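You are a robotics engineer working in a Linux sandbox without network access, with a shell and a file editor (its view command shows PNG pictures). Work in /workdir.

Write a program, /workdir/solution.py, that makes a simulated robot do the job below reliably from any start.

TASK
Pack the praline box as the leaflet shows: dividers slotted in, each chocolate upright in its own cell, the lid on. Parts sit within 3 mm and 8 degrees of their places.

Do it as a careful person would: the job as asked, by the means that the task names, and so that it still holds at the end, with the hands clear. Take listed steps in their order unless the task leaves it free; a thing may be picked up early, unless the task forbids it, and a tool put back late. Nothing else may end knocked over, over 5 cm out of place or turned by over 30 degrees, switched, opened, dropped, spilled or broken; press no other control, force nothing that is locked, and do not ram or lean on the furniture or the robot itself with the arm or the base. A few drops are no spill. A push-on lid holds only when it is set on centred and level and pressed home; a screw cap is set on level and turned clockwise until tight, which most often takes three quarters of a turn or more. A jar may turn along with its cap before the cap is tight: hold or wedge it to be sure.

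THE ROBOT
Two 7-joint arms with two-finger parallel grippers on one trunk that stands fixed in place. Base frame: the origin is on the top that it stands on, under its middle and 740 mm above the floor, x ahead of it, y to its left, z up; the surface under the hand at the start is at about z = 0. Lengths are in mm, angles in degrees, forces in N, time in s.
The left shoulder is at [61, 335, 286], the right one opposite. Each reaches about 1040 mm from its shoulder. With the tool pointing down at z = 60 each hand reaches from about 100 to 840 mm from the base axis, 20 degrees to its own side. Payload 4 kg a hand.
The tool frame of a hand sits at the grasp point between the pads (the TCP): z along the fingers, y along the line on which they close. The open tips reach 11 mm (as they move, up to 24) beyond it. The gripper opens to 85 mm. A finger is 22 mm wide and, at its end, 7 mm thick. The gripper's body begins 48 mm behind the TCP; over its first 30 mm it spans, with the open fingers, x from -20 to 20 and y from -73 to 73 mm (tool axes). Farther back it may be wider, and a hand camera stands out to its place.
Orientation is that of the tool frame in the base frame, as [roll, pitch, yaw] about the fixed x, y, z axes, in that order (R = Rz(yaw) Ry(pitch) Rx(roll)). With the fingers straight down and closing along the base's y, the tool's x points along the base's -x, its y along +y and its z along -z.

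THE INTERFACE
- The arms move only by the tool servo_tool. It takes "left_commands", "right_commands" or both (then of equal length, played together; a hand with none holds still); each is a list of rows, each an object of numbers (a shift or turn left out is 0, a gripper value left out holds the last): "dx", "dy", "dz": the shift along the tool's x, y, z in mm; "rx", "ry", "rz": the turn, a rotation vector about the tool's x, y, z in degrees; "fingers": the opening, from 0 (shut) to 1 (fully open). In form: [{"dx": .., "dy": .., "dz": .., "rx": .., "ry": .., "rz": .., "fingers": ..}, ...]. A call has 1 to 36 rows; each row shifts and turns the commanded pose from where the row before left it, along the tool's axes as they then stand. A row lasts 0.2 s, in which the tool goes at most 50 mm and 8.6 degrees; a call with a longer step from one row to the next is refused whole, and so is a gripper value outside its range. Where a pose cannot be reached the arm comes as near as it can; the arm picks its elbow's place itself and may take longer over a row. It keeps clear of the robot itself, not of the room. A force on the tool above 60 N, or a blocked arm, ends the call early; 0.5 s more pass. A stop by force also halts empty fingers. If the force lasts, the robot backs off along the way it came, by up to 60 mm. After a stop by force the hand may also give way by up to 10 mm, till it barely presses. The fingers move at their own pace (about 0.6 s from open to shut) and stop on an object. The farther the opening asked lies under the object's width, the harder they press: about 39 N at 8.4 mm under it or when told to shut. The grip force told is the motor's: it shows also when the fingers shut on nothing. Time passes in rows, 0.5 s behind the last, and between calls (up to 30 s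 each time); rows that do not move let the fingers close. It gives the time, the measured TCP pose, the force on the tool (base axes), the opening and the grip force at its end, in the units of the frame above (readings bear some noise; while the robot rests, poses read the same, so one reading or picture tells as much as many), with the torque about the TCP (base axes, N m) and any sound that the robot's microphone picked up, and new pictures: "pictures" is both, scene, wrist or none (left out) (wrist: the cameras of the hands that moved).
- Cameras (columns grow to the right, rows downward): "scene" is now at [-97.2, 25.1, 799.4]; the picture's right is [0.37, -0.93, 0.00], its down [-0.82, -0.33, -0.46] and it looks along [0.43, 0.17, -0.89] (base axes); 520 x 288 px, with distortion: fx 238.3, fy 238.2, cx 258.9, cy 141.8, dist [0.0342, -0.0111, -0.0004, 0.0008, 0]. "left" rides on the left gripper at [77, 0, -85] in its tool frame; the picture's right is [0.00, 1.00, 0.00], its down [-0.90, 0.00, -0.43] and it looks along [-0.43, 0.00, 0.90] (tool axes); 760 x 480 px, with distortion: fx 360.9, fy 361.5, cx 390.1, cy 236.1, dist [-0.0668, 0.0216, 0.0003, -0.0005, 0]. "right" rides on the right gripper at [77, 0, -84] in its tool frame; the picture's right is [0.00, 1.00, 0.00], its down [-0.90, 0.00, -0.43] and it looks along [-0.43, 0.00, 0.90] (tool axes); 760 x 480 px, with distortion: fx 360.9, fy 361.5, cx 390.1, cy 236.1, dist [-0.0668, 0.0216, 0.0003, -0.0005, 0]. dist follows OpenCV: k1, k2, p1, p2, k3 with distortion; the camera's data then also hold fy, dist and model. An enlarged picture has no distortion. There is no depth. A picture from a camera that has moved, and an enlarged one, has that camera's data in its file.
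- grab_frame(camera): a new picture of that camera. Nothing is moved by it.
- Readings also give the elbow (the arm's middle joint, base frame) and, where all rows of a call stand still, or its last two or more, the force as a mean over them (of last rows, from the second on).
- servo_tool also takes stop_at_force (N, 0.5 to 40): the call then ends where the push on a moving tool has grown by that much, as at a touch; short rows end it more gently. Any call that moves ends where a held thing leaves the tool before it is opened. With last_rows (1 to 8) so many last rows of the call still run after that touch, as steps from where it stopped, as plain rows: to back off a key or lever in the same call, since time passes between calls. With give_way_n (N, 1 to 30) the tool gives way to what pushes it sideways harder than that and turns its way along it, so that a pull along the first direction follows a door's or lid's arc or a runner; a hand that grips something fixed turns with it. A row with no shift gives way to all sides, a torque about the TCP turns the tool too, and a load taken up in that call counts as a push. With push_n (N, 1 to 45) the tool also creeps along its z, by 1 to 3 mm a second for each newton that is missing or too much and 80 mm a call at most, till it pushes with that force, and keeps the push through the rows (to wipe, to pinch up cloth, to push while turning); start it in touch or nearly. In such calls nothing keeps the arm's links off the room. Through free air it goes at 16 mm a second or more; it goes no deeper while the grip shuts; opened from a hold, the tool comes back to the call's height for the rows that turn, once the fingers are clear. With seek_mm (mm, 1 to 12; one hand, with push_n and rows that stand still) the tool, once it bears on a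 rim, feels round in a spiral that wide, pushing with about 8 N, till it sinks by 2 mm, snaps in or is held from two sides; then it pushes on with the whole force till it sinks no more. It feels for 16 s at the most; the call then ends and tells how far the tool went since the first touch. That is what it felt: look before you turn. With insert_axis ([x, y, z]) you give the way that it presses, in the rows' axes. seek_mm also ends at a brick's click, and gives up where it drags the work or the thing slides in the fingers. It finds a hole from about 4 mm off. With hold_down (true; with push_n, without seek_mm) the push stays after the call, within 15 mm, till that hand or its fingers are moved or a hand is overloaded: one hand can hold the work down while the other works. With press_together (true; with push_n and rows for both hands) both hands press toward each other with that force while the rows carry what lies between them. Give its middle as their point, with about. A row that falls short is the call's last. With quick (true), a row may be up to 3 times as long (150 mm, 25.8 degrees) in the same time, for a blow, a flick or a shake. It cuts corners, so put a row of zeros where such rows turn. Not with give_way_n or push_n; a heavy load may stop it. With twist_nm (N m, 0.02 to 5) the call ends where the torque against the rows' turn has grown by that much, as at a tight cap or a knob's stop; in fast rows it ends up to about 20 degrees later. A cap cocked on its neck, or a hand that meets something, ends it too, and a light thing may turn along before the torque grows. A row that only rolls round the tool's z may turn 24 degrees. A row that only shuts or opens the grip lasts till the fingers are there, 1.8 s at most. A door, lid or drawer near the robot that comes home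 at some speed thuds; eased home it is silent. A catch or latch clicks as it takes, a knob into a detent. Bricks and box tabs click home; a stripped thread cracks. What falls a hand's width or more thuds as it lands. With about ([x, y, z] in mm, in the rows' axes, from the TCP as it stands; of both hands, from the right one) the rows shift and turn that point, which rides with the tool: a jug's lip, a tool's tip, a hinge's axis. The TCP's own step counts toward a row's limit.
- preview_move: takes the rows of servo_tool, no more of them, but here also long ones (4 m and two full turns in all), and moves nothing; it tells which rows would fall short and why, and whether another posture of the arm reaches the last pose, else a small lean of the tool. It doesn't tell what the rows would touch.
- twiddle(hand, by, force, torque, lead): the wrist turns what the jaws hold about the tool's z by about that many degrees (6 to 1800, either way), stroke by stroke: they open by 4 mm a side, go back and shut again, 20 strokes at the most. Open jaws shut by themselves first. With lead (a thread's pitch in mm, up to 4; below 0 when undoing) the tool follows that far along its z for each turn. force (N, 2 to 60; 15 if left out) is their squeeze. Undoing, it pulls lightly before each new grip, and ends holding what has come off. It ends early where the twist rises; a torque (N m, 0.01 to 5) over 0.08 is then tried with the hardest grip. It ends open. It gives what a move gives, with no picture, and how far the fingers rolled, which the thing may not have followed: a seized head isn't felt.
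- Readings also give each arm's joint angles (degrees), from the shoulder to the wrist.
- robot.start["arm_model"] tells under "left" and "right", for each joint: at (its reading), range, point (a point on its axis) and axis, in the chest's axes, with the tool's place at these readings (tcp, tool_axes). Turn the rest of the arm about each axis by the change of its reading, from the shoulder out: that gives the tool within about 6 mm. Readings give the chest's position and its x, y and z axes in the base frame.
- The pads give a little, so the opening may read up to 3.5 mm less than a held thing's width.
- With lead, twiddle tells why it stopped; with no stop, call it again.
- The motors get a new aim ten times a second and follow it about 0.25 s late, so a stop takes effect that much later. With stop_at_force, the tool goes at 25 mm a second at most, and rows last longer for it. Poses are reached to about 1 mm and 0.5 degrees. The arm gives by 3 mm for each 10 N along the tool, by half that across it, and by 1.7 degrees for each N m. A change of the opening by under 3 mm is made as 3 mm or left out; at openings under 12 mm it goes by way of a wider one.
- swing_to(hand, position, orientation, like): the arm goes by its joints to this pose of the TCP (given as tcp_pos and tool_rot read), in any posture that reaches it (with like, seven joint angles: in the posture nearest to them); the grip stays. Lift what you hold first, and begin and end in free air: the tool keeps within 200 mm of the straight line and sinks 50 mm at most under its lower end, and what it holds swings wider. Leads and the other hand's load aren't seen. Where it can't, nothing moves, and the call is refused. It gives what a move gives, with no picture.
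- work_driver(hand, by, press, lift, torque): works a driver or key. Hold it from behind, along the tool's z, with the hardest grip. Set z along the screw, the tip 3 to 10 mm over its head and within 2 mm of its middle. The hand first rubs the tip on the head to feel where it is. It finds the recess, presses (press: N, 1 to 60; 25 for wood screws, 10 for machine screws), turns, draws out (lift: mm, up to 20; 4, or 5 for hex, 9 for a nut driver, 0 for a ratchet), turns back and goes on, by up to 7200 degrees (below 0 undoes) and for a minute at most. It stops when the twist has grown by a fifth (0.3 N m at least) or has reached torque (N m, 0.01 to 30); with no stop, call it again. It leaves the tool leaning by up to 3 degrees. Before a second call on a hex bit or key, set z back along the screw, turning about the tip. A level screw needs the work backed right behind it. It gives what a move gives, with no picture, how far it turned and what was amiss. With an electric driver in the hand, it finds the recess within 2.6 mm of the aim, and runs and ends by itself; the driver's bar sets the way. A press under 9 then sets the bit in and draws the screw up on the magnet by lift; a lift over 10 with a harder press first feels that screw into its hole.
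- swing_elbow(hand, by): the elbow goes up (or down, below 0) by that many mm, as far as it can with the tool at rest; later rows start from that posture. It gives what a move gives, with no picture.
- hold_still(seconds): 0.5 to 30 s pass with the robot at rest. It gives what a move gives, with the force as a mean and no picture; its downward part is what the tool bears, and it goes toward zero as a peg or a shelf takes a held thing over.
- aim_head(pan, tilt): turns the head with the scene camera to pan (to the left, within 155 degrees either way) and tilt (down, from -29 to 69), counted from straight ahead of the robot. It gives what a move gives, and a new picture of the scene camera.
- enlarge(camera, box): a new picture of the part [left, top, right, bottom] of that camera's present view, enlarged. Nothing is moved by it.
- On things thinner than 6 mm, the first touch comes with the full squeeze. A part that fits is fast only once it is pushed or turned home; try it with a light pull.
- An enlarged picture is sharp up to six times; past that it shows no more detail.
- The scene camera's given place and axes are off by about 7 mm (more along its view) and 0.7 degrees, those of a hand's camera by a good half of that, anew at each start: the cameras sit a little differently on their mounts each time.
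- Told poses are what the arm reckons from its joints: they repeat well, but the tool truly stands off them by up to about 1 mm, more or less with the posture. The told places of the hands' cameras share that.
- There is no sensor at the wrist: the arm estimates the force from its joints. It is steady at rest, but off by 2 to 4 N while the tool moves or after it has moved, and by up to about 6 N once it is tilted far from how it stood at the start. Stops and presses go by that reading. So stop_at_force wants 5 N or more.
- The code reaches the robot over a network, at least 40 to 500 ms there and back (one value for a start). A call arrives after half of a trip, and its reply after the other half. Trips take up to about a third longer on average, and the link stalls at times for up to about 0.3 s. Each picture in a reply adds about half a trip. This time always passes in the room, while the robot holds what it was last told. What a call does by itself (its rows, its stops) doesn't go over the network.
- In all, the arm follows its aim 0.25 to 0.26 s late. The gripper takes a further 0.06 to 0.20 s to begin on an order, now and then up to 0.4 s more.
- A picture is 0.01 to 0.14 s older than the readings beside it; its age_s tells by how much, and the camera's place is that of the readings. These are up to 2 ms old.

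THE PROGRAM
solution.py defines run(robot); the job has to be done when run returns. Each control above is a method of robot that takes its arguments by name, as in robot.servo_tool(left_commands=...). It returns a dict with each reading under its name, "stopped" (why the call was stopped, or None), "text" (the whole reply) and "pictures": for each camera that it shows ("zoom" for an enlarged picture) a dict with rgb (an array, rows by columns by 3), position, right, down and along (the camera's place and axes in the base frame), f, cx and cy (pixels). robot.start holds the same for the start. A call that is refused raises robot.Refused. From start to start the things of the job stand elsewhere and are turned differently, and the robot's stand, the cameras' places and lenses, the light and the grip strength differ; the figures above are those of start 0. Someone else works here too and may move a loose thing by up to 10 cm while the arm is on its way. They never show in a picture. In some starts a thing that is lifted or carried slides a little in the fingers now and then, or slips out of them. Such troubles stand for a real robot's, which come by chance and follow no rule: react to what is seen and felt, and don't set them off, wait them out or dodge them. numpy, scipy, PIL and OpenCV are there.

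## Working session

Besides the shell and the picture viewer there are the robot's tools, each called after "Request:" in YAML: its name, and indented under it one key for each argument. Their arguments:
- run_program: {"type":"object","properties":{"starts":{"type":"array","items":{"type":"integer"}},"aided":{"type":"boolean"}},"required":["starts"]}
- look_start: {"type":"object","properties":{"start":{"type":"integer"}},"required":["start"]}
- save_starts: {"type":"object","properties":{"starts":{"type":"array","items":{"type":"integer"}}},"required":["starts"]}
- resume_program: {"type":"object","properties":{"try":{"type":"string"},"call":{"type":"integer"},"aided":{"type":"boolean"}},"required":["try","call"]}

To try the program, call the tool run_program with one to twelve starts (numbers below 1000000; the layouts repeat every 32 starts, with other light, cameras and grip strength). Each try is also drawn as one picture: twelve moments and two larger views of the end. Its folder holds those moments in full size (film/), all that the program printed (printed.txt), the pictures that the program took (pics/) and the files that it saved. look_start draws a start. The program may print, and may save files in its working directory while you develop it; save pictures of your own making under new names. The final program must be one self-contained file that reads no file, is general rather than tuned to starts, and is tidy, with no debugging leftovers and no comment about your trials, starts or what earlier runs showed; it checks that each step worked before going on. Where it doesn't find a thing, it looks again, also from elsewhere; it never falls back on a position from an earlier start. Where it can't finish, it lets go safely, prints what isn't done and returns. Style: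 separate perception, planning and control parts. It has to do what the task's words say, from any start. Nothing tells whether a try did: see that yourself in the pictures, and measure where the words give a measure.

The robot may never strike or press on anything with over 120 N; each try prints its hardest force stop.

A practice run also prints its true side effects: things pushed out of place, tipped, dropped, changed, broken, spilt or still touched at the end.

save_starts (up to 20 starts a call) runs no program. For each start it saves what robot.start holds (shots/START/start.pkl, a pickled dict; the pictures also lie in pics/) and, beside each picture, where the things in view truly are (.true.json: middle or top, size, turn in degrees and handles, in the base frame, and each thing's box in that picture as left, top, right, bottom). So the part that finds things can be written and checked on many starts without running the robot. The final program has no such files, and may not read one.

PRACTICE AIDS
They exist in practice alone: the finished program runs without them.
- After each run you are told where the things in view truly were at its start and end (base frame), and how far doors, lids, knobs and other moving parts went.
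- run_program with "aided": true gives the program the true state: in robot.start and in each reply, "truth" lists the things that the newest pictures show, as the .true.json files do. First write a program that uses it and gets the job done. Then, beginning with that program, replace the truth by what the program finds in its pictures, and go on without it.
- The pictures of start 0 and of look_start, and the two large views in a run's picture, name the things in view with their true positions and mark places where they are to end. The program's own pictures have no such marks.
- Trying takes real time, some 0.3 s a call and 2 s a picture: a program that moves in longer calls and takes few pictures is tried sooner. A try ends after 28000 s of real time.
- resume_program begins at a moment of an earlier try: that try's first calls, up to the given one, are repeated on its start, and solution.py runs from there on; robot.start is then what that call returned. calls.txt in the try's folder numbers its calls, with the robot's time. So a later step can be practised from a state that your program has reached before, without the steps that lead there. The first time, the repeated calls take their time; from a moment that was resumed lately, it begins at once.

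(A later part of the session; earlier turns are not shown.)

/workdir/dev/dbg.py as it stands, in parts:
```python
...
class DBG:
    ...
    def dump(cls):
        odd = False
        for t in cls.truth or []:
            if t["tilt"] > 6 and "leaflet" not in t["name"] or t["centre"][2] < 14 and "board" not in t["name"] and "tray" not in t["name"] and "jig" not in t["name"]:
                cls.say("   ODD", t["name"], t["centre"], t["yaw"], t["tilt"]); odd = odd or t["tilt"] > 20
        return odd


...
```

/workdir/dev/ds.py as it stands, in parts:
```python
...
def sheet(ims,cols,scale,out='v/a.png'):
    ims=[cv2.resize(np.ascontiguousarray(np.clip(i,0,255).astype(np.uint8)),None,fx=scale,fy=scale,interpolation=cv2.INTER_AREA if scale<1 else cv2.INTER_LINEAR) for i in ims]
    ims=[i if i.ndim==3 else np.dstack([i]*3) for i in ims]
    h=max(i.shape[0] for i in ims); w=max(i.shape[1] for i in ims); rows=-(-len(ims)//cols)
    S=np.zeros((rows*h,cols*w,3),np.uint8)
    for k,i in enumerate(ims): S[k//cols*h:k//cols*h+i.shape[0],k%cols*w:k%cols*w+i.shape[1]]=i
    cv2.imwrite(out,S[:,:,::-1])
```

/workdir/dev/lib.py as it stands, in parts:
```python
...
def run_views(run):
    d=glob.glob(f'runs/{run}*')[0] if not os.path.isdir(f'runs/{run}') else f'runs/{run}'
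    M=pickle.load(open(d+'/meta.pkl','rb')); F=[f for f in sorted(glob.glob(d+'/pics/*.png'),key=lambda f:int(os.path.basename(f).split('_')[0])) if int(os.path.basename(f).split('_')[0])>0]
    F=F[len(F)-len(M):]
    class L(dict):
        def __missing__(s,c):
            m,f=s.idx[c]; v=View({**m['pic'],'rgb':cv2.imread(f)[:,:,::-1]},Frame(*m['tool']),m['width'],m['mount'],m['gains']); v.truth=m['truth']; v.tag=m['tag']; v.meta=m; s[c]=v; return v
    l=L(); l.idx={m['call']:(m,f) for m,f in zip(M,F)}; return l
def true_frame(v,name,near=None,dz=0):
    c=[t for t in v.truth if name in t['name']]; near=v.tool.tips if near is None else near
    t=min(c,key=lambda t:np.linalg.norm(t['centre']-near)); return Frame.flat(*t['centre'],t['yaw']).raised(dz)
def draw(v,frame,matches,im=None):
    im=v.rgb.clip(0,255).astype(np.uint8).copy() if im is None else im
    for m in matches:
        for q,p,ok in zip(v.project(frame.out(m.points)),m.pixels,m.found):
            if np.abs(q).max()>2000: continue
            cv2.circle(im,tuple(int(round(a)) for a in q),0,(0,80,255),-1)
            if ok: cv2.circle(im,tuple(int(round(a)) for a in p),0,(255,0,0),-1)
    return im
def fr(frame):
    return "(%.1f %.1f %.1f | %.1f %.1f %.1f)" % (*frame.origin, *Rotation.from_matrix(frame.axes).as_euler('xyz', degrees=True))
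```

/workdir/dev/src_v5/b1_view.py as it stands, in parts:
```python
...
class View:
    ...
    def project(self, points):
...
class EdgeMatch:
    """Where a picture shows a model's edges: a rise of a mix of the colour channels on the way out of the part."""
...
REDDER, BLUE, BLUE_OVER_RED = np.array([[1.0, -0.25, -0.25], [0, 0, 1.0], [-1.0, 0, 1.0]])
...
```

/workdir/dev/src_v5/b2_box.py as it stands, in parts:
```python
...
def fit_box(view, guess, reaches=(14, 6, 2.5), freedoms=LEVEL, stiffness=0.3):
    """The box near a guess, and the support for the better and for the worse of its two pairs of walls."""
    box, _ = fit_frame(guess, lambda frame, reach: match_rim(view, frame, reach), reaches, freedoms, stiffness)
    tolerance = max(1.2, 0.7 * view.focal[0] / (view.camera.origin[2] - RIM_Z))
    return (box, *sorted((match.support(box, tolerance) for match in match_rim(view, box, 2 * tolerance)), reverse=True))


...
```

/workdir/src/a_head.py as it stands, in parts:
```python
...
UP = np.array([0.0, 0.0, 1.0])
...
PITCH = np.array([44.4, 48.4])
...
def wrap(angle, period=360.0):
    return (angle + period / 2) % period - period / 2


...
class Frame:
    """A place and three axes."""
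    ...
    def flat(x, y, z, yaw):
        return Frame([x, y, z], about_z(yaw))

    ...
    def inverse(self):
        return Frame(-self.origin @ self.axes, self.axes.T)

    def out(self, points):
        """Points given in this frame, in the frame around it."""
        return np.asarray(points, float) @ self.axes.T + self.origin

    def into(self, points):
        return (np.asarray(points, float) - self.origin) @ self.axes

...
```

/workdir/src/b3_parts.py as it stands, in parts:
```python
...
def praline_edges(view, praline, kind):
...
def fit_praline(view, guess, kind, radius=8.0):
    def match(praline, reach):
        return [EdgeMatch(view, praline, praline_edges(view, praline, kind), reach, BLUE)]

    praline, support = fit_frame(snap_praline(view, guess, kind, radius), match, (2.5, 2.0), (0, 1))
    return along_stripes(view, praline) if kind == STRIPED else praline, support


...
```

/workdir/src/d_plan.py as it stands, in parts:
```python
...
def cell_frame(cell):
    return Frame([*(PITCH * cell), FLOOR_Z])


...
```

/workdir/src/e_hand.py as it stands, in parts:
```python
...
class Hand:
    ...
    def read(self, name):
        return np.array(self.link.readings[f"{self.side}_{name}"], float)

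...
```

```bash
cd /workdir && cat src/b1_view.py && cat src/b3_parts.py
```

```text
# ==============================================================================================================
# Perception
# ==============================================================================================================

def white_gains(rgb):
    """Channel gains that turn the table grey."""
    pixels = rgb.reshape(-1, 3)[::7].astype(float)
    pixels = pixels[pixels.max(axis=1) < 250]
    pixels = pixels[pixels[:, 2] >= np.percentile(pixels[:, 2], 65)]
    return np.median(pixels[:, 1:2] / np.maximum(pixels, 1), axis=0)


def colour_classes(rgb):
    """Masks of the job's colours for an array of white-balanced pixels."""
    hsv = cv2.cvtColor(rgb.reshape(-1, 1, 3).astype(np.float32) + 4, cv2.COLOR_RGB2HSV).reshape(rgb.shape)
    hue, saturation, value = wrap(hsv[..., 0] - 150) + 150, hsv[..., 1], hsv[..., 2]
    return {
        "teal": (hue > 150) & (hue < 205) & (saturation > 0.24) & (value > 18),
        "gold": (hue > 38) & (hue < 60) & (saturation > 0.42) & (value > 40),
        "nut": (hue > 24) & (hue < 36) & (saturation > 0.45) & (value > 70),
        "brown": (hue > 6) & (hue < 27) & (saturation > 0.25) & (value > 25),
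        "red": (hue > -12) & (hue <= 6) & (saturation > 0.5) & (value > 45),
        "green": (hue > 70) & (hue < 105) & (saturation > 0.3) & (value > 45),
        "cream": (hue > 25) & (hue < 65) & (saturation > 0.06) & (saturation < 0.3) & (value > 80),
    }


class View:
    """A hand camera's picture, with the mapping between its pixels and the base frame."""

    def __init__(self, picture, tool, opening, mount, gains):
        self.rgb = (picture["rgb"] * gains).astype(np.float32)
        self.focal = np.array([picture["f"], picture.get("fy", picture["f"])])
        self.centre = np.array([picture["cx"], picture["cy"]])
        self.distortion = np.array(picture.get("dist", np.zeros(5)), float)
        axes = np.array([picture["right"], picture["down"], picture["along"]], float).T
        self.told = Frame(picture["position"], Rotation.from_matrix(axes).as_matrix())
        self.camera = self.told.nudged(mount)
        self.tool = tool
        self.free = np.ones(self.rgb.shape[:2], np.uint8)
        self.hide_fingers(opening)

    def project(self, points):
        local = self.camera.into(points)
        depth = np.maximum(local[..., 2], 1.0)
        x, y = np.clip(local[..., 0] / depth, -2, 2), np.clip(local[..., 1] / depth, -2, 2)
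        k1, k2, p1, p2, k3 = self.distortion
        r2 = x * x + y * y
        limited = np.minimum(r2, 2.0)
        radial = 1 + limited * (k1 + limited * (k2 + limited * k3))
        return np.stack([x * radial + 2 * p1 * x * y + p2 * (r2 + 2 * x * x),
                         y * radial + p1 * (r2 + 2 * y * y) + 2 * p2 * x * y], -1) * self.focal + self.centre

    def hide_fingers(self, opening):
        inner, tip = opening / 2 - 0.5, 24.5 - 13 * (opening / FULL_OPENING) ** 2.4
        parts = [[(11.5, inner, tip), (11.5, inner + 9, tip), (7, inner + 17, tip - 5),
                  (11.5, inner, tip - 39), (14, inner + 18, tip - 39)],
                 [(15, inner + 6, tip - 36), (15, inner + 31, tip - 36), (14, 6, -50), (21, 75, -50)],
                 [(14, 0, -50), (21, 75, -43), (30, 0, -70), (30, 75, -70)]]
        for part in parts:
            for side in (1, -1):
                self.hide(self.tool.out(np.vstack([np.array(part) * [flip, side, 1] for flip in (1, -1)])))

    def hide(self, corners):
        """Leave out of the picture what a convex body with these corners covers."""
        cv2.fillConvexPoly(self.free, cv2.convexHull(self.project(corners).astype(np.int32)), 0)

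    def sample(self, pixels):
        """Colours at a two-dimensional array of pixels, and which of them the camera sees."""
        u, v = pixels[..., 0].astype(np.float32), pixels[..., 1].astype(np.float32)
        return (cv2.remap(self.rgb, u, v, cv2.INTER_LINEAR, borderMode=cv2.BORDER_REPLICATE),
                cv2.remap(self.free, u, v, cv2.INTER_NEAREST) > 0)

    def chart(self, frame, half_x, half_y, step):
        """The frame's plane as seen from above: its points, their colours and which are in view."""
        x, y = np.meshgrid(np.arange(-half_x, half_x + 1e-6, step), np.arange(-half_y, half_y + 1e-6, step),
                           indexing="ij")
        points = frame.out(np.stack([x, y, np.zeros_like(x)], -1))
        return (points, *self.sample(self.project(points)))

    def table_chart(self, height, step):
        """A chart of all that the camera sees of the level plane at this height."""
        drop = self.camera.origin[2] - height
        along = self.camera.axes[:, 2]
        middle = self.camera.origin + along * drop / max(-along[2], 0.6)
        return self.chart(Frame.flat(middle[0], middle[1], height, self.tool.yaw), 0.9 * drop, 1.1 * drop, step)


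class Edges:
    """Points of a model's outline, each with the way out of the part, in the model's frame."""

    def __init__(self, points, tangents, outward):
        self.points, self.tangents, self.outward = (np.array(a, float) for a in (points, tangents, outward))

    @staticmethod
    def along(lines, spacing):
        """From straight lines, each given as start, end and outward direction."""
        rows = []
        for start, end, outward in lines:
            start, span = np.array(start, float), np.subtract(end, start)
            length = np.linalg.norm(span)
            rows += [(start + share * span, span / length, outward)
                     for share in np.linspace(0, 1, int(length / spacing) + 2)]
        return Edges(*zip(*rows))


class EdgeMatch:
    """Where a picture shows a model's edges: a rise of a mix of the colour channels on the way out of the part."""

    def __init__(self, view, frame, edges, reach, mix, plausible=None, bias=0.0):
        self.view, self.points = view, edges.points
        pixels = view.project(frame.out(edges.points))
        tangents = view.project(frame.out(edges.points + 0.5 * edges.tangents)) - pixels
        tangents /= np.linalg.norm(tangents, axis=1, keepdims=True) + 1e-9
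        normals = tangents[:, ::-1] * [-1, 1]
        outward = view.project(frame.out(edges.points + 0.5 * edges.outward)) - pixels
        self.normals = normals * np.sign(np.sum(outward * normals, axis=1, keepdims=True))
        offsets = np.arange(-reach - 3, reach + 3.01, 0.5)
        lines = pixels[:, None] + self.normals[:, None] * offsets[None, :, None]
        colours = np.mean([view.sample(lines + side * tangents[:, None])[0] for side in (-1.5, -0.5, 0.5, 1.5)], axis=0)
        free = view.sample(lines)[1]
        rise = gaussian_filter1d(colours @ mix, 1.4, axis=1, order=1)
        peak = (rise >= np.roll(rise, 1, axis=1)) & (rise >= np.roll(rise, -1, axis=1))
        usable = peak & np.roll(free, 3, axis=1) & np.roll(free, -3, axis=1)
        if plausible:
            usable &= plausible(np.roll(colours, 4, axis=1), np.roll(colours, -4, axis=1))
        score = rise * usable * (np.abs(offsets) <= reach)
        rows, best = np.arange(len(pixels)), np.clip(score.argmax(axis=1), 1, len(offsets) - 2)
        low, mid, high = (rise[rows, best + k] for k in (-1, 0, 1))
        offset = offsets[best] + 0.25 * (low - high) / np.minimum(low - 2 * mid + high, -1e-6) - bias
        self.pixels = pixels + self.normals * offset[:, None]
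        self.visible = free[:, len(offsets) // 2]
        self.found = score[rows, best] > 2.0

    def misfit(self, frame):
        """Pixels by which each found edge point lies off the model at this frame."""
        error = np.sum((self.view.project(frame.out(self.points)) - self.pixels) * self.normals, axis=1)
        return error[self.found]

    def support(self, frame, tolerance=1.2):
        """The share of the visible outline that the picture bears out."""
        return np.sum(np.abs(self.misfit(frame)) < tolerance) / max(self.visible.sum(), 0.4 * len(self.visible))


REDDER, BLUE, BLUE_OVER_RED = np.array([[1.0, -0.25, -0.25], [0, 0, 1.0], [-1.0, 0, 1.0]])
LEVEL, LEVEL_AT_ANY_HEIGHT, UNROLLED, FREE = (0, 1, 5), (0, 1, 2, 5), (0, 1, 2, 4, 5), (0, 1, 2, 3, 4, 5)


def fit_frame(frame, match_at, reaches, freedoms=LEVEL, stiffness=0.02):
    """Move a frame along the given freedoms till its model's edges lie on the picture's; also gives the support."""
    basis = np.eye(6)[list(freedoms)]
    for reach in reaches:
        matches = match_at(frame, reach)

        def misfit(change):
            moved = frame.nudged(change @ basis)
            return np.concatenate([match.misfit(moved) for match in matches] + [stiffness * change])

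        change = least_squares(misfit, np.zeros(len(basis)), loss="soft_l1" if reach > 3 else "cauchy",
                               f_scale=0.5, max_nfev=25).x
        frame = frame.nudged(change @ basis)
    return frame, min(match.support(frame) for match in matches)


def disc(diameter):
    size = 2 * int(diameter / 2) + 1
    return cv2.getStructuringElement(cv2.MORPH_ELLIPSE, (size, size))


def patches(mask, points):
    """For each connected patch of a chart's mask: its pixels, its least rectangle as a frame, and its sides."""
    count, labels, stats, _ = cv2.connectedComponentsWithStats(mask.astype(np.uint8))
    for label in range(1, count):
        if stats[label, cv2.CC_STAT_AREA] < 40:
            continue
        inside = labels == label
        (x, y), (length, width), yaw = cv2.minAreaRect(points[inside][:, :2].astype(np.float32))
        if width > length:
            length, width, yaw = width, length, yaw + 90
        yield inside, Frame.flat(x, y, 0.0, wrap(yaw, 180)), length, width


def standing_out(colours, step):
    """Where a chart differs from its wider surroundings."""
    background = cv2.medianBlur(np.clip(colours, 0, 255).astype(np.uint8), 2 * int(30 / step) + 1)
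    ratio = np.log((colours + 8) / (background + 8.0))
    return (np.ptp(ratio, axis=2) > 0.3) | (ratio.mean(axis=2) < -0.36)


def dark_lines(colours, step):
    """Where a chart has thin lines darker than both their sides."""
    grey = cv2.GaussianBlur(colours.mean(axis=2), (0, 0), 0.4 / step)
    return grey < 0.87 * cv2.morphologyEx(grey, cv2.MORPH_CLOSE, disc(4.5 / step))


def teal_squares(view, height, thinnest=0.0):
    """Rough frames of teal things as large as the box, each with the teal share of its middle."""
    step = 1.5
    points, colours, seen = view.table_chart(height, step)
    teal = colour_classes(colours)["teal"] & seen
    solid = cv2.morphologyEx(teal.astype(np.uint8), cv2.MORPH_OPEN, disc(thinnest / step))
    for _, frame, length, width in patches(cv2.morphologyEx(solid, cv2.MORPH_CLOSE, disc(23 / step)), points):
        if 125 < width and length < 205:
            middle = np.abs(frame.into(points)[..., :2]).max(axis=2) < 55
            yield frame, teal[middle].mean()


def find_box(view, walls=4):
    """The open box, if the picture shows so many of its walls."""
    def support(box):
        return sorted(match_walls(view, box, 2.5, [(axis, sign)]).support(box)
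                      for axis in (0, 1) for sign in (1, -1))[4 - walls]

    fits = [fit_box(view, frame.nudged([0, 0, 0, 0, 0, quarter]), (20, 8, 4, 2.5), LEVEL_AT_ANY_HEIGHT, 0.02)[0]
            for frame, teal in teal_squares(view, RIM_Z - 8) if teal < 0.25 for quarter in (0, 90)]
    box = max(fits, key=support, default=None)
    if box is not None and support(box) > 0.5 and abs(box.origin[2]) < 30:
        return Frame.flat(*box.origin[:2], 0.0, wrap(box.yaw, 180))
    return None


def lid_edges(view, lid):
    """The lid's outline, and the borders of the ribbons where the bow does not hide them."""
    camera, lines = lid.into(view.camera.origin), []
    for axis in (0, 1):
        for sign in (1, -1):
            normal, tangent = sign * np.eye(3)[axis], np.eye(3)[1 - axis]
            height = 0.0 if camera @ normal > LID_HALF[axis] else LID_HEIGHT
            for side in (tangent, -tangent):
                edge = normal * LID_HALF[axis] + height * UP
                lines.append((edge + 14 * side, edge + (LID_HALF[1 - axis] - 5) * side, normal))
                border = normal * RIBBON_WIDTH / 2 + LID_HEIGHT * UP
                lines.append((border + BOW_REACH[1 - axis] * side, border + (LID_HALF[1 - axis] - 4) * side, -normal))
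    return Edges.along(lines, 4.0)


def match_lid(view, lid, reach):
    return EdgeMatch(view, lid, lid_edges(view, lid), reach, REDDER, leaves_teal, bias=0.2)


def fit_lid(view, guess, reaches=(14, 6, 2.5), freedoms=LEVEL):
    return fit_frame(guess, lambda lid, reach: [match_lid(view, lid, reach)], reaches, freedoms)


def fit_loose_lid(view, guess, reaches=(24, 10, 4, 2.5)):
    """The lid at any height, and level unless the picture shows a clear tilt."""
    level, support = fit_lid(view, guess, reaches, LEVEL_AT_ANY_HEIGHT)
    tilted, tilted_support = fit_lid(view, level, (6, 4, 2.5), FREE)
    return (tilted, tilted_support) if level.gap(tilted)[1] > 2.5 and tilted_support > support else (level, support)


def fit_held_lid(view, guess):
    """The lid in the fingers, where it may have slid down or tilted."""
    guesses = [guess.raised(-slide) for slide in np.arange(-4, 17, 1.5)]
    guesses.sort(key=lambda lid: -match_lid(view, lid, 4).support(lid, 3.0))
    return max((fit_loose_lid(view, lid, (6, 4, 2.5)) for lid in guesses[:3]), key=lambda fit: fit[1])


def lid_corners(lid):
    return lid.out([[*((LID_HALF + 1) * (x, y)), z] for x in (-1, 1) for y in (-1, 1) for z in (0, LID_HEIGHT)])


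def find_lid(view):
    """The lid with its open side down."""
    fits = [fit_loose_lid(view, frame.nudged([0, 0, BOARD_Z, 0, 0, quarter]))
            for frame, teal in teal_squares(view, BOARD_Z + LID_HEIGHT - 4, 20.0) if teal > 0.4 for quarter in (0, 90)]
    lid, support = max(fits, key=lambda fit: fit[1], default=(None, 0))
    return lid if support > 0.55 and -20 < lid.origin[2] < RIM_Z + 20 else None


def leaves_warm(before, after):
    return before[..., 0] > 1.25 * before[..., 2] + 6


def strip_edges(view, strip, kind, sunk):
    """A strip's sides and its two ends; its lowest millimetres may be sunk out of sight."""
    camera = strip.into(view.camera.origin)
    half = np.array([STRIP_LENGTH[kind], STRIP_THICKNESS]) / 2
    lines = []
    for axis, span in ((1, half[0] - 3), (0, 0.3)):
        for sign in (1, -1):
            normal, tangent = sign * np.eye(3)[axis], np.eye(3)[1 - axis]
            middle = normal * half[axis] + (sunk if camera @ normal > half[axis] else STRIP_HEIGHT) * UP
            lines.append((middle - span * tangent, middle + span * tangent, normal))
    return Edges.along(lines[:2], 3.0), Edges.along(lines[2:3], 0.3), Edges.along(lines[3:], 0.3)


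def end_shifts(view, strip, ends, reach, mix, plausible):
    """How far along its length each end of a strip lies from the model's, where the picture shows it."""
    shifts = []
    for edges in ends:
        match = EdgeMatch(view, strip, edges, reach, mix, plausible)
        here, ahead = match.misfit(strip), match.misfit(strip.nudged([1, 0, 0, 0, 0, 0]))
        shifts.append(float(np.median(here / (here - ahead))) if match.found.mean() > 0.7 else None)
    return shifts


def fit_standing_strip(view, guess, kind):
    """A strip in its groove, found by its colour; or None."""
    def edges(strip):
        return strip_edges(view, strip, kind, BOARD_Z - GROOVE_Z)

    def sides(strip, reach):
        return [EdgeMatch(view, strip, edges(strip)[0], reach, BLUE_OVER_RED, leaves_warm)]

    strip, _ = fit_frame(guess, sides, (20, 6, 4), (1, 5))
    shifts = [shift for shift in end_shifts(view, strip, edges(strip)[1:], 32, BLUE_OVER_RED, leaves_warm)
              if shift is not None]
    if not shifts or np.ptp(shifts) > 5:
        return None
    strip = strip.nudged([np.mean(shifts), 0, 0, 0, 0, 0])
    return strip if sides(strip, 4)[0].support(strip, 2.0) > 0.6 else None


def fit_held_strip(view, guess, kind):
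    """A strip in the fingers, seen edge on and fitted sideways only; or None."""
    def sides(strip, reach):
        return [EdgeMatch(view, strip, strip_edges(view, strip, kind, 0.0)[0], reach, BLUE + BLUE_OVER_RED, leaves_warm)]

    strip, support = fit_frame(guess, sides, (8, 3, 2.5), (1, 5))
    return strip if support > 0.35 else None


def fit_held_ends(view, strip, kind):
    """The held strip, moved along itself as its nearer end shows, and lowered if both ends show that it has slid."""
    camera = strip.into(view.camera.origin)
    slopes = (np.array([0.5, -0.5]) * STRIP_LENGTH[kind] - camera[0]) / (camera[2] - STRIP_HEIGHT)
    shifts = end_shifts(view, strip, strip_edges(view, strip, kind, 0.0)[1:], 24, BLUE + BLUE_OVER_RED, leaves_warm)
    (near_slope, near), (far_slope, far) = sorted(zip(slopes, shifts), key=lambda end: abs(end[0]))
    DBG.say("   ends", near, far)  # DBG
    if near is None:
        return strip
    lift = 0.0 if far is None else (far - near) / (far_slope - near_slope)
    lift = lift if lift < -1.5 else 0.0
    return strip.nudged([near - lift * near_slope, 0, lift, 0, 0, 0])


def find_strips(view):
    """Kind, rough frame and apparent width of each strip that lies whole in the picture."""
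    step = 1.0
    points, colours, seen = view.table_chart(BOARD_Z + 6, step)
    classes = colour_classes(colours)
    marked = (standing_out(colours, step) | classes["gold"]) & seen & ~classes["teal"]
    cut_off = cv2.dilate((~seen).astype(np.uint8), disc(5)) > 0
    found = []
    for inside, frame, length, width in patches(cv2.morphologyEx(marked.astype(np.uint8), cv2.MORPH_CLOSE, disc(9)), points):
        red, green, blue = colours[inside].T
        warm = red - blue > 0.15 * red + 3
        kind = "long" if np.sum((green - blue)[warm]) > 0.5 * np.sum((red - blue)[warm]) else "short"
        vivid = classes["gold" if kind == "long" else "brown"][inside].sum() > 0.25 * warm.sum()
        if (warm.sum() * step ** 2 > 200 and -6 < length - STRIP_LENGTH[kind] < 18 and width < (28 if vivid else 10)
                and not cut_off[inside].any()):
            found.append((kind, frame.raised(GROOVE_Z), width))
    return found


def praline_edges(view, praline, kind):
    sight = np.array([0, 0, 11.0]) - praline.into(view.camera.origin)
    sight /= np.linalg.norm(sight)
    first = np.cross(sight, np.eye(3)[np.argmin(np.abs(sight))])
    first /= np.linalg.norm(first)
    angles = np.radians(np.arange(0, 360, 7.5))[:, None]
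    outward = np.cos(angles) * first + np.sin(angles) * np.cross(sight, first)
    level = np.linalg.norm(outward[:, :2], axis=1, keepdims=True) + 1e-9
    profile = np.array(PROFILES[kind])
    radius, height = profile[np.argmax(level * profile[:, 0] + outward[:, 2:] * profile[:, 1], axis=1)].T
    return Edges(np.c_[outward[:, :2] / level * radius[:, None], height], np.cross(sight, outward), outward)


def snap_praline(view, guess, kind, radius):
    """The place near the guess where the picture darkens most across the whole outline."""
    edges = praline_edges(view, guess, kind)
    pixels = view.project(guess.out(edges.points))
    normals = view.project(guess.out(edges.points + 0.5 * edges.outward)) - pixels
    normals /= np.linalg.norm(normals, axis=1, keepdims=True)
    steps = np.linspace(-radius, radius, 33)
    shifts = np.array([(x, y, 0.0) for x in steps for y in steps])
    middle = guess.out(11 * UP)
    moved = pixels + (view.project(middle + shifts) - view.project(middle))[:, None]
    (inner, seen), (outer, _) = view.sample(moved - 0.8 * normals), view.sample(moved + 1.6 * normals)
    contrast = np.clip(np.log((outer[..., 2] + 8) / (inner[..., 2] + 8)), 0, 0.3) * seen
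    return guess.shifted(shifts[np.argmax(contrast.sum(axis=1))])


def along_stripes(view, truffle):
    """A truffle's frame, turned the short way till its x runs along the stripes on its cap."""
    x, y = np.meshgrid(*[np.arange(-10, 10.1, 0.25)] * 2, indexing="ij")
    radius = np.hypot(x, y)
    cap = truffle.out(np.stack([x, y, np.interp(radius, *np.array(DOME[::-1]).T)], -1))
    grey = np.log(view.sample(view.project(cap))[0].mean(axis=2) + 8)
    rise_x, rise_y = np.gradient(cv2.GaussianBlur(cv2.morphologyEx(grey, cv2.MORPH_BLACKHAT, disc(13)), (0, 0), 2))
    doubled = -np.sum((rise_x + 1j * rise_y)[radius < 6.5] ** 2)
    return truffle.nudged([0, 0, 0, 0, 0, np.angle(doubled, deg=True) / 2])


def fit_praline(view, guess, kind, radius=8.0):
    def match(praline, reach):
        return [EdgeMatch(view, praline, praline_edges(view, praline, kind), reach, BLUE)]

    praline, support = fit_frame(snap_praline(view, guess, kind, radius), match, (2.5, 2.0), (0, 1))
    return along_stripes(view, praline) if kind == STRIPED else praline, support


def praline_kind(view, praline):
    """What the colours in the middle of a praline say that it is."""
    points, colours, seen = view.chart(praline.raised(19), 24, 24, 0.5)
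    radius = np.linalg.norm(points - praline.raised(19).origin, axis=2)
    inside, around = radius < 11, (radius > 20) & (radius < 24)
    if seen[inside].mean() < 0.9:
        return None
    classes = colour_classes(colours)
    share = {name: mask[inside].mean() for name, mask in classes.items()}
    if classes["teal"][around].mean() > 0.35:
        return None
    for kind, colour in (("cherry", "red"), ("pistachio", "green"), ("foil", "gold")):
        if share[colour] > 0.3:
            return kind
    if 0.04 < share["nut"] < 0.45 and share["cream"] < 0.3:
        return "hazelnut"
    stripes = dark_lines(colours, 0.5)[radius < 7].mean()
    return "white" if share["cream"] > 0.35 and stripes > 0.08 else None


def is_bare(view, cell):
    """Whether the plain floor shows in the middle of a cell."""
    _, colours, seen = view.chart(cell, 11, 11, 0.5)
    grey = cv2.GaussianBlur(colours.mean(axis=2), (0, 0), 1.0)
    return bool(seen.all() and np.abs(cv2.Laplacian(grey, cv2.CV_32F, ksize=5)).max() < 4 * grey.mean())


def find_pralines(view, height=TRAY_Z):
    """Kind, frame and support of each praline in the picture, taken to stand at this height."""
    step = 1.0
    points, colours, seen = view.table_chart(height + 15, step)
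    marked = (standing_out(colours, step) | dark_lines(colours, step)) & seen
    marked = cv2.morphologyEx(marked.astype(np.uint8), cv2.MORPH_CLOSE, disc(11))
    ring = disc(57).astype(np.float32) - np.pad(disc(45), 6)
    score = (cv2.filter2D(marked.astype(np.float32), -1, disc(27) / disc(27).sum())
             - cv2.filter2D(marked.astype(np.float32), -1, ring / ring.sum()))
    found = []
    for _ in range(24):
        peak = np.unravel_index(np.argmax(score), score.shape)
        if score[peak] < 0.3:
            break
        cv2.circle(score, (int(peak[1]), int(peak[0])), int(26 / step), 0, -1)
        praline = snap_praline(view, Frame([*points[peak][:2], height]), "cherry", 5.0)
        kind = praline_kind(view, praline)
        if kind:
            praline, support = fit_praline(view, praline, kind, 3.0)
            if support > 0.45:
                found.append((kind, praline, support))
    return found
```

```bash
cd /workdir && cat dev/dbg.py; ls runs/056_start213 | head; ls runs/056_start213/pics | sed -n 1,8p; ls dev; cat dev/t47.py
```

```text
import pickle, sys
np.set_printoptions(suppress=True, precision=2, linewidth=220)


class DBG:
    calls = 0
    time = 0
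    truth = None
    meta = []
    log = open("log.txt", "w")

    @classmethod
    def begin(cls, start):
        if "arm_model" in start:
            pickle.dump({k: v for k, v in start.items() if k != "pictures"}, open("start.pkl", "wb"))

    @classmethod
    def called(cls, name, reply):
        cls.calls += 1
        cls.time = reply.get("time", cls.time)
        if "limit" in str(reply.get("stopped")) or (name.startswith("swing") and reply.get("stopped")):
            cls.say("FORCE", name, reply["stopped"][:120])
        if name == "grab_frame":
            cls.truth = reply.get("truth")

    @classmethod
    def say(cls, *what):
        what = [np.round(np.array(w, float), 2) if isinstance(w, (float, tuple)) else w for w in what]
        print(f"[{cls.calls} {cls.time:.0f}]", *what, file=cls.log, flush=True)

    @classmethod
    def looked(cls, hand, picture):
        cls.meta.append(dict(call=cls.calls, side=hand.side, tag=sys._getframe(2).f_code.co_name,
                             pic={k: v for k, v in picture.items() if k != "rgb"}, tool=(hand.pose.origin, hand.pose.axes),
                             width=hand.width, mount=hand.mount.copy(), gains=hand.gains, truth=cls.truth))
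        pickle.dump(cls.meta, open("meta.pkl", "wb"))

    @classmethod
    def true(cls, name, near):
        c = [t for t in cls.truth or [] if name in t["name"]]
        if not c:
            return ""
        t = min(c, key=lambda t: np.linalg.norm(t["centre"] - near.origin))
        return "TRUE %d %d %d y%d t%d" % (*t['centre'], t['yaw'], t['tilt'])

    @classmethod
    def cell(cls, kind, cell):
        b = [t for t in cls.truth or [] if t["name"] == "praline box"]
        c = [t for t in cls.truth or [] if kind in t["name"]]
        if not b or not c: return ""
        box = Frame.flat(*b[0]["centre"], wrap(b[0]["yaw"] + 90, 180))
        e = [(box.into(t["centre"]) - [*(PITCH * cell), 0], t["tilt"], wrap(t["yaw"] - b[0]["yaw"], 180)) for t in c]
        return "TRUE %s t%d y%d" % min(e, key=lambda p: np.linalg.norm(p[0]))

    @classmethod
    def dump(cls):
        odd = False
        for t in cls.truth or []:
            if t["tilt"] > 6 and "leaflet" not in t["name"] or t["centre"][2] < 14 and "board" not in t["name"] and "tray" not in t["name"] and "jig" not in t["name"]:
                cls.say("   ODD", t["name"], t["centre"], t["yaw"], t["tilt"]); odd = odd or t["tilt"] > 20
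        return odd


def fr(frame):
    return "(%.1f %.1f %.1f | %.1f %.1f %.1f)" % (*frame.origin, *Rotation.from_matrix(frame.axes).as_euler('xyz', degrees=True))


calls.txt
film
film.png
log.txt
meta.pkl
pics
printed.txt
solution.py
start.pkl
000_left.json
000_left.png
000_right.json
000_right.png
000_scene.json
000_scene.png
011_right.json
011_right.png
base.py
cal.pkl
dbg.py
ds.py
e1.py
e2.py
e3.py
e4.py
e5.py
e6.py
e7.py
e8.py
ed.py
falls.py
final_v1.py
final_v2.py
fix4l.npy
lay.pkl
leafs.py
lib.py
mkres.py
res_state.py
show.sh
slides.py
src_v1
src_v2
src_v3
src_v4
src_v5
sum.py
t1.py
t10.py
t11.py
t12.py
t13.py
t2.py
t20.py
t21.py
t22.py
t23.py
t24.py
t3.py
t30.py
t31.py
t32.py
t33.py
t34.py
t35.py
t36.py
t37.py
t38.py
t39.py
t4.py
t40.py
t41.py
t42.py
t43.py
t44.py
t45.py
t46.py
t47.py
t5.py
t6.py
t7.py
t8.py
t9.py
vis.py
x10.py
x11.py
x12.py
x13.py
x14.py
x15.py
x16.py
x17.py
x18.py
x19.py
x20.py
x21.py
x22.py
x23.py
x24.py
x25.py
x9.py
import sys,glob,json,os
exec(open('dev/lib.py').read())
run=sys.argv[1]; box=np.array(list(map(float,sys.argv[2:4])))
lo,hi=int(sys.argv[4]),int(sys.argv[5])
F=sorted(glob.glob(f'runs/{run}/pics/*.json'),key=lambda f:int(os.path.basename(f).split('_')[0]))
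ims=[]
for f in F:
    n=int(os.path.basename(f).split('_')[0])
    if not lo<=n<=hi or 'scene' in f: continue
    j=json.load(open(f)); rgb=cv2.imread(f[:-5]+'.png')[:,:,::-1]
    if j['position'][2]<205: continue
    v=View({**j,'rgb':rgb},Frame([0,0,2000]),85,np.zeros(6),np.ones(3))
    v.free[:]=1
    _,c,seen=v.chart(Frame.flat(*box,42,0),78,82,0.8)
    im=np.ascontiguousarray(c[::-1,::-1].clip(0,255).astype(np.uint8))
    cv2.putText(im,os.path.basename(f)[:5],(2,14),0,0.5,(255,0,0),2); ims.append(im)
print(len(ims)); k=max(1,-(-len(ims)//35)); sheet(ims[::k],7,1.0,'v/a.png')
```

```bash
cd /workdir && cat dev/lib.py; cat src/a_head.py | sed -n 1,75p; cat dev/t46.py | head -50; ls runs/*/meta.pkl | wc -l; grep -c CELL runs/*/log.txt | awk -F: '$2>0' | wc -l
```

```text
exec(open('dev/ds.py').read())
import os
class DBG:
    say=staticmethod(lambda *a: print(*[np.round(x,2) if isinstance(x,float) else x for x in a]))
for f in sorted(os.listdir('src')):
    if f[0] in 'abc': exec(open(f'src/{f}').read())
CAL=pickle.load(open('dev/cal.pkl','rb'))
def views(st,tags=None):
    D,T=dataset(st)
    for d in D:
        if tags is None or d['tag'] in tags:
            v=View(d['pic'],Frame(*d['tool']),d['width'],*CAL[st,d['side']]); v.truth=d['truth']; v.tag=d['tag']; v.st=st; yield v
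exec(open('src/d_plan.py').read())
def run_views(run):
    d=glob.glob(f'runs/{run}*')[0] if not os.path.isdir(f'runs/{run}') else f'runs/{run}'
    M=pickle.load(open(d+'/meta.pkl','rb')); F=[f for f in sorted(glob.glob(d+'/pics/*.png'),key=lambda f:int(os.path.basename(f).split('_')[0])) if int(os.path.basename(f).split('_')[0])>0]
    F=F[len(F)-len(M):]
    class L(dict):
        def __missing__(s,c):
            m,f=s.idx[c]; v=View({**m['pic'],'rgb':cv2.imread(f)[:,:,::-1]},Frame(*m['tool']),m['width'],m['mount'],m['gains']); v.truth=m['truth']; v.tag=m['tag']; v.meta=m; s[c]=v; return v
    l=L(); l.idx={m['call']:(m,f) for m,f in zip(M,F)}; return l
def true_frame(v,name,near=None,dz=0):
    c=[t for t in v.truth if name in t['name']]; near=v.tool.tips if near is None else near
    t=min(c,key=lambda t:np.linalg.norm(t['centre']-near)); return Frame.flat(*t['centre'],t['yaw']).raised(dz)
def draw(v,frame,matches,im=None):
    im=v.rgb.clip(0,255).astype(np.uint8).copy() if im is None else im
    for m in matches:
        for q,p,ok in zip(v.project(frame.out(m.points)),m.pixels,m.found):
            if np.abs(q).max()>2000: continue
            cv2.circle(im,tuple(int(round(a)) for a in q),0,(0,80,255),-1)
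            if ok: cv2.circle(im,tuple(int(round(a)) for a in p),0,(255,0,0),-1)
    return im
def fr(frame):
    return "(%.1f %.1f %.1f | %.1f %.1f %.1f)" % (*frame.origin, *Rotation.from_matrix(frame.axes).as_euler('xyz', degrees=True))
"""Packs the praline box: four dividers slotted in, nine pralines centred in their cells, the lid on.

Perception fits models of the parts to the hand cameras' pictures, planning picks arm, grip and route,
and control carries the steps out, checks each in a picture and tries it again after a setback.
Lengths are in mm, angles in degrees and forces in N.
"""

import copy
from contextlib import suppress
from functools import cache
from itertools import product

import numpy as np
import cv2
from scipy.ndimage import gaussian_filter1d
from scipy.optimize import least_squares
from scipy.spatial.transform import Rotation

# ==============================================================================================================
# The parts, and geometry
# ==============================================================================================================

UP = np.array([0.0, 0.0, 1.0])
TIP = 23.0            # fingertips beyond the TCP at small openings
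FULL_OPENING = 85.0

# The box: x across, y along, heights over the table.
BOX_HALF = np.array([72.3, 78.3])
WALL = 3.0
FLOOR_Z, LINER_Z, RIM_Z = 22.0, 40.0, 50.0
PITCH = np.array([44.4, 48.4])

# Strips: x along, origin under the middle of the lower edge.
STRIP_LENGTH = {"long": 150.0, "short": 138.0}
STRIP_THICKNESS, STRIP_HEIGHT = 2.5, 18.0
BOARD_Z, GROOVE_Z, GROOVE_PITCH = 20.0, 13.0, 33.1

# The lid: axes as the box's, origin in the middle of its open side.
LID_HALF = np.array([76.0, 82.0])
LID_HEIGHT, RIBBON_WIDTH = 19.0, 16.0
BOW_REACH = np.array([18.0, 38.0, 36.0])
LID_SEAT_Z = 34.0

# Pralines: radius and height of the circles that span their outline, origin under the cup.
TRAY_Z = 4.0
CUP = [(12.1, 0.0), (14.5, 11.5)]
DOME = [(12.6, 15.4), (10.7, 18.7), (7.5, 21.3), (3.4, 22.8)]
PROFILES = {"cherry": CUP + DOME, "foil": CUP + DOME, "white": CUP + DOME,
            "hazelnut": CUP + [(12.3, 19.4), (3.0, 22.5)], "pistachio": CUP + [(13.4, 18.0), (2.0, 22.5)]}

# The leaflet's plan: cells counted away from the robot and to its left; stripes run along the short strips.
CELLS = {(0, 0): "foil", (0, 1): "hazelnut", (0, -1): "hazelnut", (1, 0): "pistachio", (-1, 0): "pistachio",
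         (1, 1): "white", (-1, -1): "white", (1, -1): "cherry", (-1, 1): "cherry"}
STRIPED = "white"

# The jaws: their opening on the way down, and the least that a held part leaves.
JAWS = {"long": (16, 1.0), "short": (16, 1.0), "lid": (34, 10.0), **{kind: (42, 22.0) for kind in PROFILES}}
EDGE_JAWS = (30, 12.0)
PRALINE_WIDTH, PRALINE_SQUEEZE, EDGE_SQUEEZE = 27.0, 13.0, 14.0
PRALINE_TURN = 30     # between the directions from which a praline is taken


def wrap(angle, period=360.0):
    return (angle + period / 2) % period - period / 2


def about_z(angle):
    c, s = np.cos(np.radians(angle)), np.sin(np.radians(angle))
    return np.array([[c, -s, 0.0], [s, c, 0.0], [0.0, 0.0, 1.0]])


def about_y(angle):
    c, s = np.cos(np.radians(angle)), np.sin(np.radians(angle))
    return np.array([[c, 0.0, s], [0.0, 1.0, 0.0], [-s, 0.0, c]])

exec(open('dev/lib.py').read())
def stripes_yaw(view, truffle):
    x, y = np.meshgrid(*[np.arange(-10, 10.1, 0.25)] * 2, indexing="ij")
    radius = np.hypot(x, y)
    dome = np.stack([x, y, np.interp(radius, *np.array(DOME[::-1]).T)], -1)
    grey = np.log(view.sample(view.project(truffle.out(dome)))[0].mean(axis=2) + 8)
    lines = cv2.GaussianBlur(cv2.morphologyEx(grey, cv2.MORPH_BLACKHAT, disc(13)), (0, 0), 2)
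    along_x, along_y = np.gradient(lines)
    across = np.sum(((along_x + 1j * along_y) ** 2)[radius < 6.5])
    return truffle.yaw + np.degrees(np.angle(-across)) / 2, abs(across)/np.sum((along_x**2+along_y**2)[radius<6.5])
rows=[]
for st in STARTS:
    for v in views(st):
        for t in v.truth or []:
            if 'truffle' not in t['name']: continue
            g=Frame([*t['centre'][:2],t['centre'][2]-12])
            sight=v.camera.origin-g.origin; d=np.linalg.norm(sight)
            if sight[2]/d<0.7 or not v.sample(v.project(g.out([[x,y,20] for x in(-16,16) for y in (-16,16)]))[None])[1].all(): continue
            p,s=fit_praline(v,g,'white',4.0)
            if praline_kind(v,p)!='white': continue
            y,c=stripes_yaw(v,p)
            rows.append((d,sight[2]/d,wrap(y-t['yaw']-90,180),c))
R=np.array(rows)
for lo,hi in ((0,200),(200,300),(300,400),(400,500),(500,900)):
    r=R[(R[:,0]>=lo)&(R[:,0]<hi)]
    if len(r): print(lo,hi,len(r),'mean %.1f'%r[:,2].mean(),'abs pct',np.percentile(np.abs(r[:,2]),[50,90,100]),'coh',np.percentile(r[:,3],[0,10,50]))
133
42
```

```bash
cd /workdir && cat > dev/t48.py <<'EOF'
exec(open('dev/lib.py').read())
V=run_views('056_start213')
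ims=[]
for call,cell,kind in ((243,(1,1),'white'),(424,(1,1),'white'),(499,(1,1),'white'),(357,(1,0),'pistachio'),(341,(0,1),'hazelnut'),(1068,(-1,-1),'white')):
    v=V[call]
    b=true_frame(v,'praline box'); b=Frame.flat(*b.origin[:2],0,wrap(b.yaw+90,180))
    box=fit_box(v,b)[0]
    g=box@cell_frame(cell)
    p,s=fit_praline(v,g,kind,9.0)
    m=EdgeMatch(v,p,praline_edges(v,p,kind),2.0,BLUE)
    im=draw(v,p,[m]); u,w=v.project(g.out(11*UP)).astype(int)
    im=np.pad(im,((80,80),(80,80),(0,0)))[w+20:w+140,u+20:u+140]
    ims.append(cv2.resize(im,None,fx=4,fy=4,interpolation=cv2.INTER_NEAREST)); print(call,fr(g.inverse()@p),s,u,w,v.gains if hasattr(v,'gains') else v.meta['gains'])
sheet(ims,3,1.0,'v/a.png')
EOF
python3 dev/t48.py
```

```text
243 (3.5 0.6 0.0 | 0.0 0.0 -7.5) 1.0 388 169 [0.96 1.   1.09]
424 (7.5 9.5 0.0 | 0.0 0.0 -16.8) 0.3958333333333333 393 162 [0.96 1.   1.09]
499 (-0.5 -3.1 0.0 | 0.0 0.0 -2.8) 0.4791666666666667 395 165 [0.96 1.   1.09]
357 (1.3 2.4 0.0 | 0.0 0.0 0.0) 0.4583333333333333 392 165 [0.96 1.   1.09]
341 (0.5 -1.4 0.0 | 0.0 0.0 0.0) 0.5416666666666666 393 163 [0.96 1.   1.09]
1068 (-1.1 5.9 0.0 | 0.0 0.0 -3.0) 0.5625 393 165 [0.96 1.   1.09]
```

View /workdir/v/a.png

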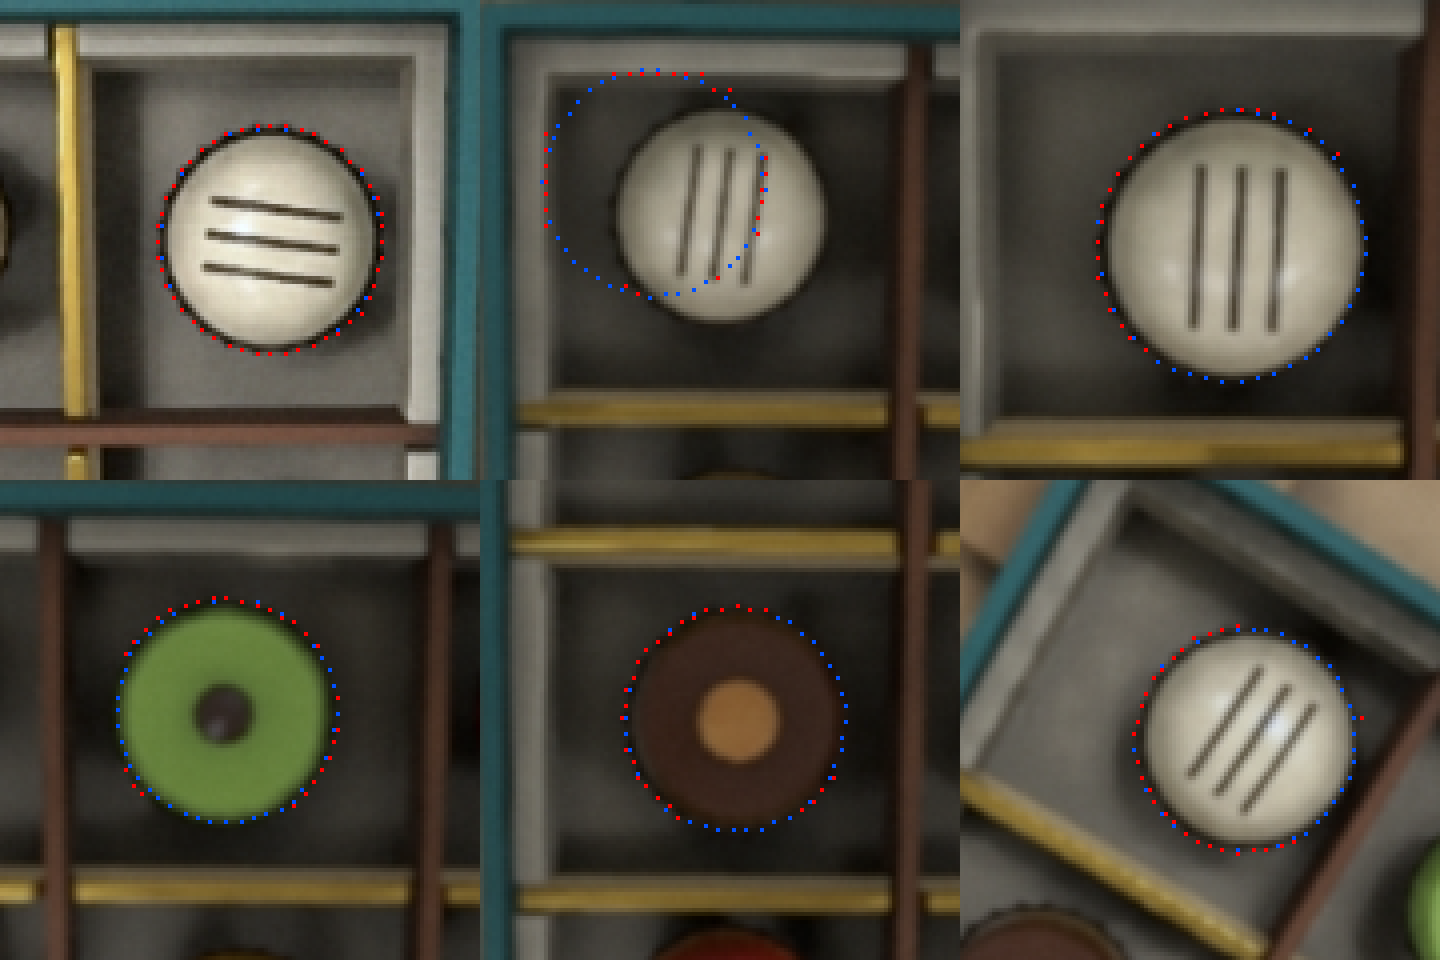

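```bash
cd /workdir && cat > dev/t49.py <<'EOF'
exec(open('dev/lib.py').read())
import re
out=[]
for f in sorted(glob.glob('runs/*/log.txt')):
    run=f.split('/')[1]
    lines=[l for l in open(f) if ' CELL ' in l]
    if not lines or not os.path.exists(f'runs/{run}/meta.pkl'): continue
    try: V=run_views(run)
    except Exception as e: print(run,e); continue
    n=0
    for l in lines:
        m=re.match(r'\[(\d+) \d+\] CELL (\w+) \[\s*(-?\d)\.\s+(-?\d)\.\]',l)
        if not m: continue
        call,kind,cell=int(m[1]),m[2],(int(m[3]),int(m[4]))
        if call not in V.idx: continue
        meta,pic=V.idx[call]
        T=meta['truth'] or []
        b=[t for t in T if t['name']=='praline box']; c=[t for t in T if kind in t['name']]
        if not b or not c: continue
        v=V[call]
        tb=Frame.flat(*b[0]['centre'][:2],0,wrap(b[0]['yaw']+90,180))
        box,better,worse=fit_box(v,tb)
        t=min(c,key=lambda t:np.linalg.norm(tb.into(t['centre'])[:2]-PITCH*cell))
        out.append(dict(run=run,call=call,kind=kind,cell=cell,box=(box.origin,box.axes),true=tb.into(t['centre'])-[*(PITCH*cell),34],tilt=t['tilt'],yaw=wrap(t['yaw']-b[0]['yaw'],180),meta={k:x for k,x in meta.items() if k!='truth'},pic=pic,worse=worse)); n+=1
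        del V[call]
    print(run,n,end='; ')
pickle.dump(out,open('dev/cells.pkl','wb')); print(len(out))
EOF
python3 dev/t49.py
```

```text
022_start15 18; 023_start100 12; 023_start101 19; 023_start102 19; 023_start103 14; 023_start104 14; 023_start105 19; 023_start106 19; 023_start107 18; 023_start108 20; 023_start109 16; 023_start110 15; 023_start111 21; 026_start128 28; 026_start129 26; 026_start130 29; 026_start131 34; 026_start140 25; 026_start144 26; 026_start145 25; 026_start146 23; 026_start147 27; 026_start148 23; 026_start159 26; 030_start163 0; 030_start170 0; 030_start180 0; 030_start182 0; 030_start183 0; 030_start184 0; 030_start185 0; 030_start186 0; 030_start187 0; 030_start188 0; 030_start191 0; 054_start160 8; 054_start163 8; 054_start166 9; 054_start169 10; 054_start170 9; 054_start182 9; 056_start213 63; 632
```

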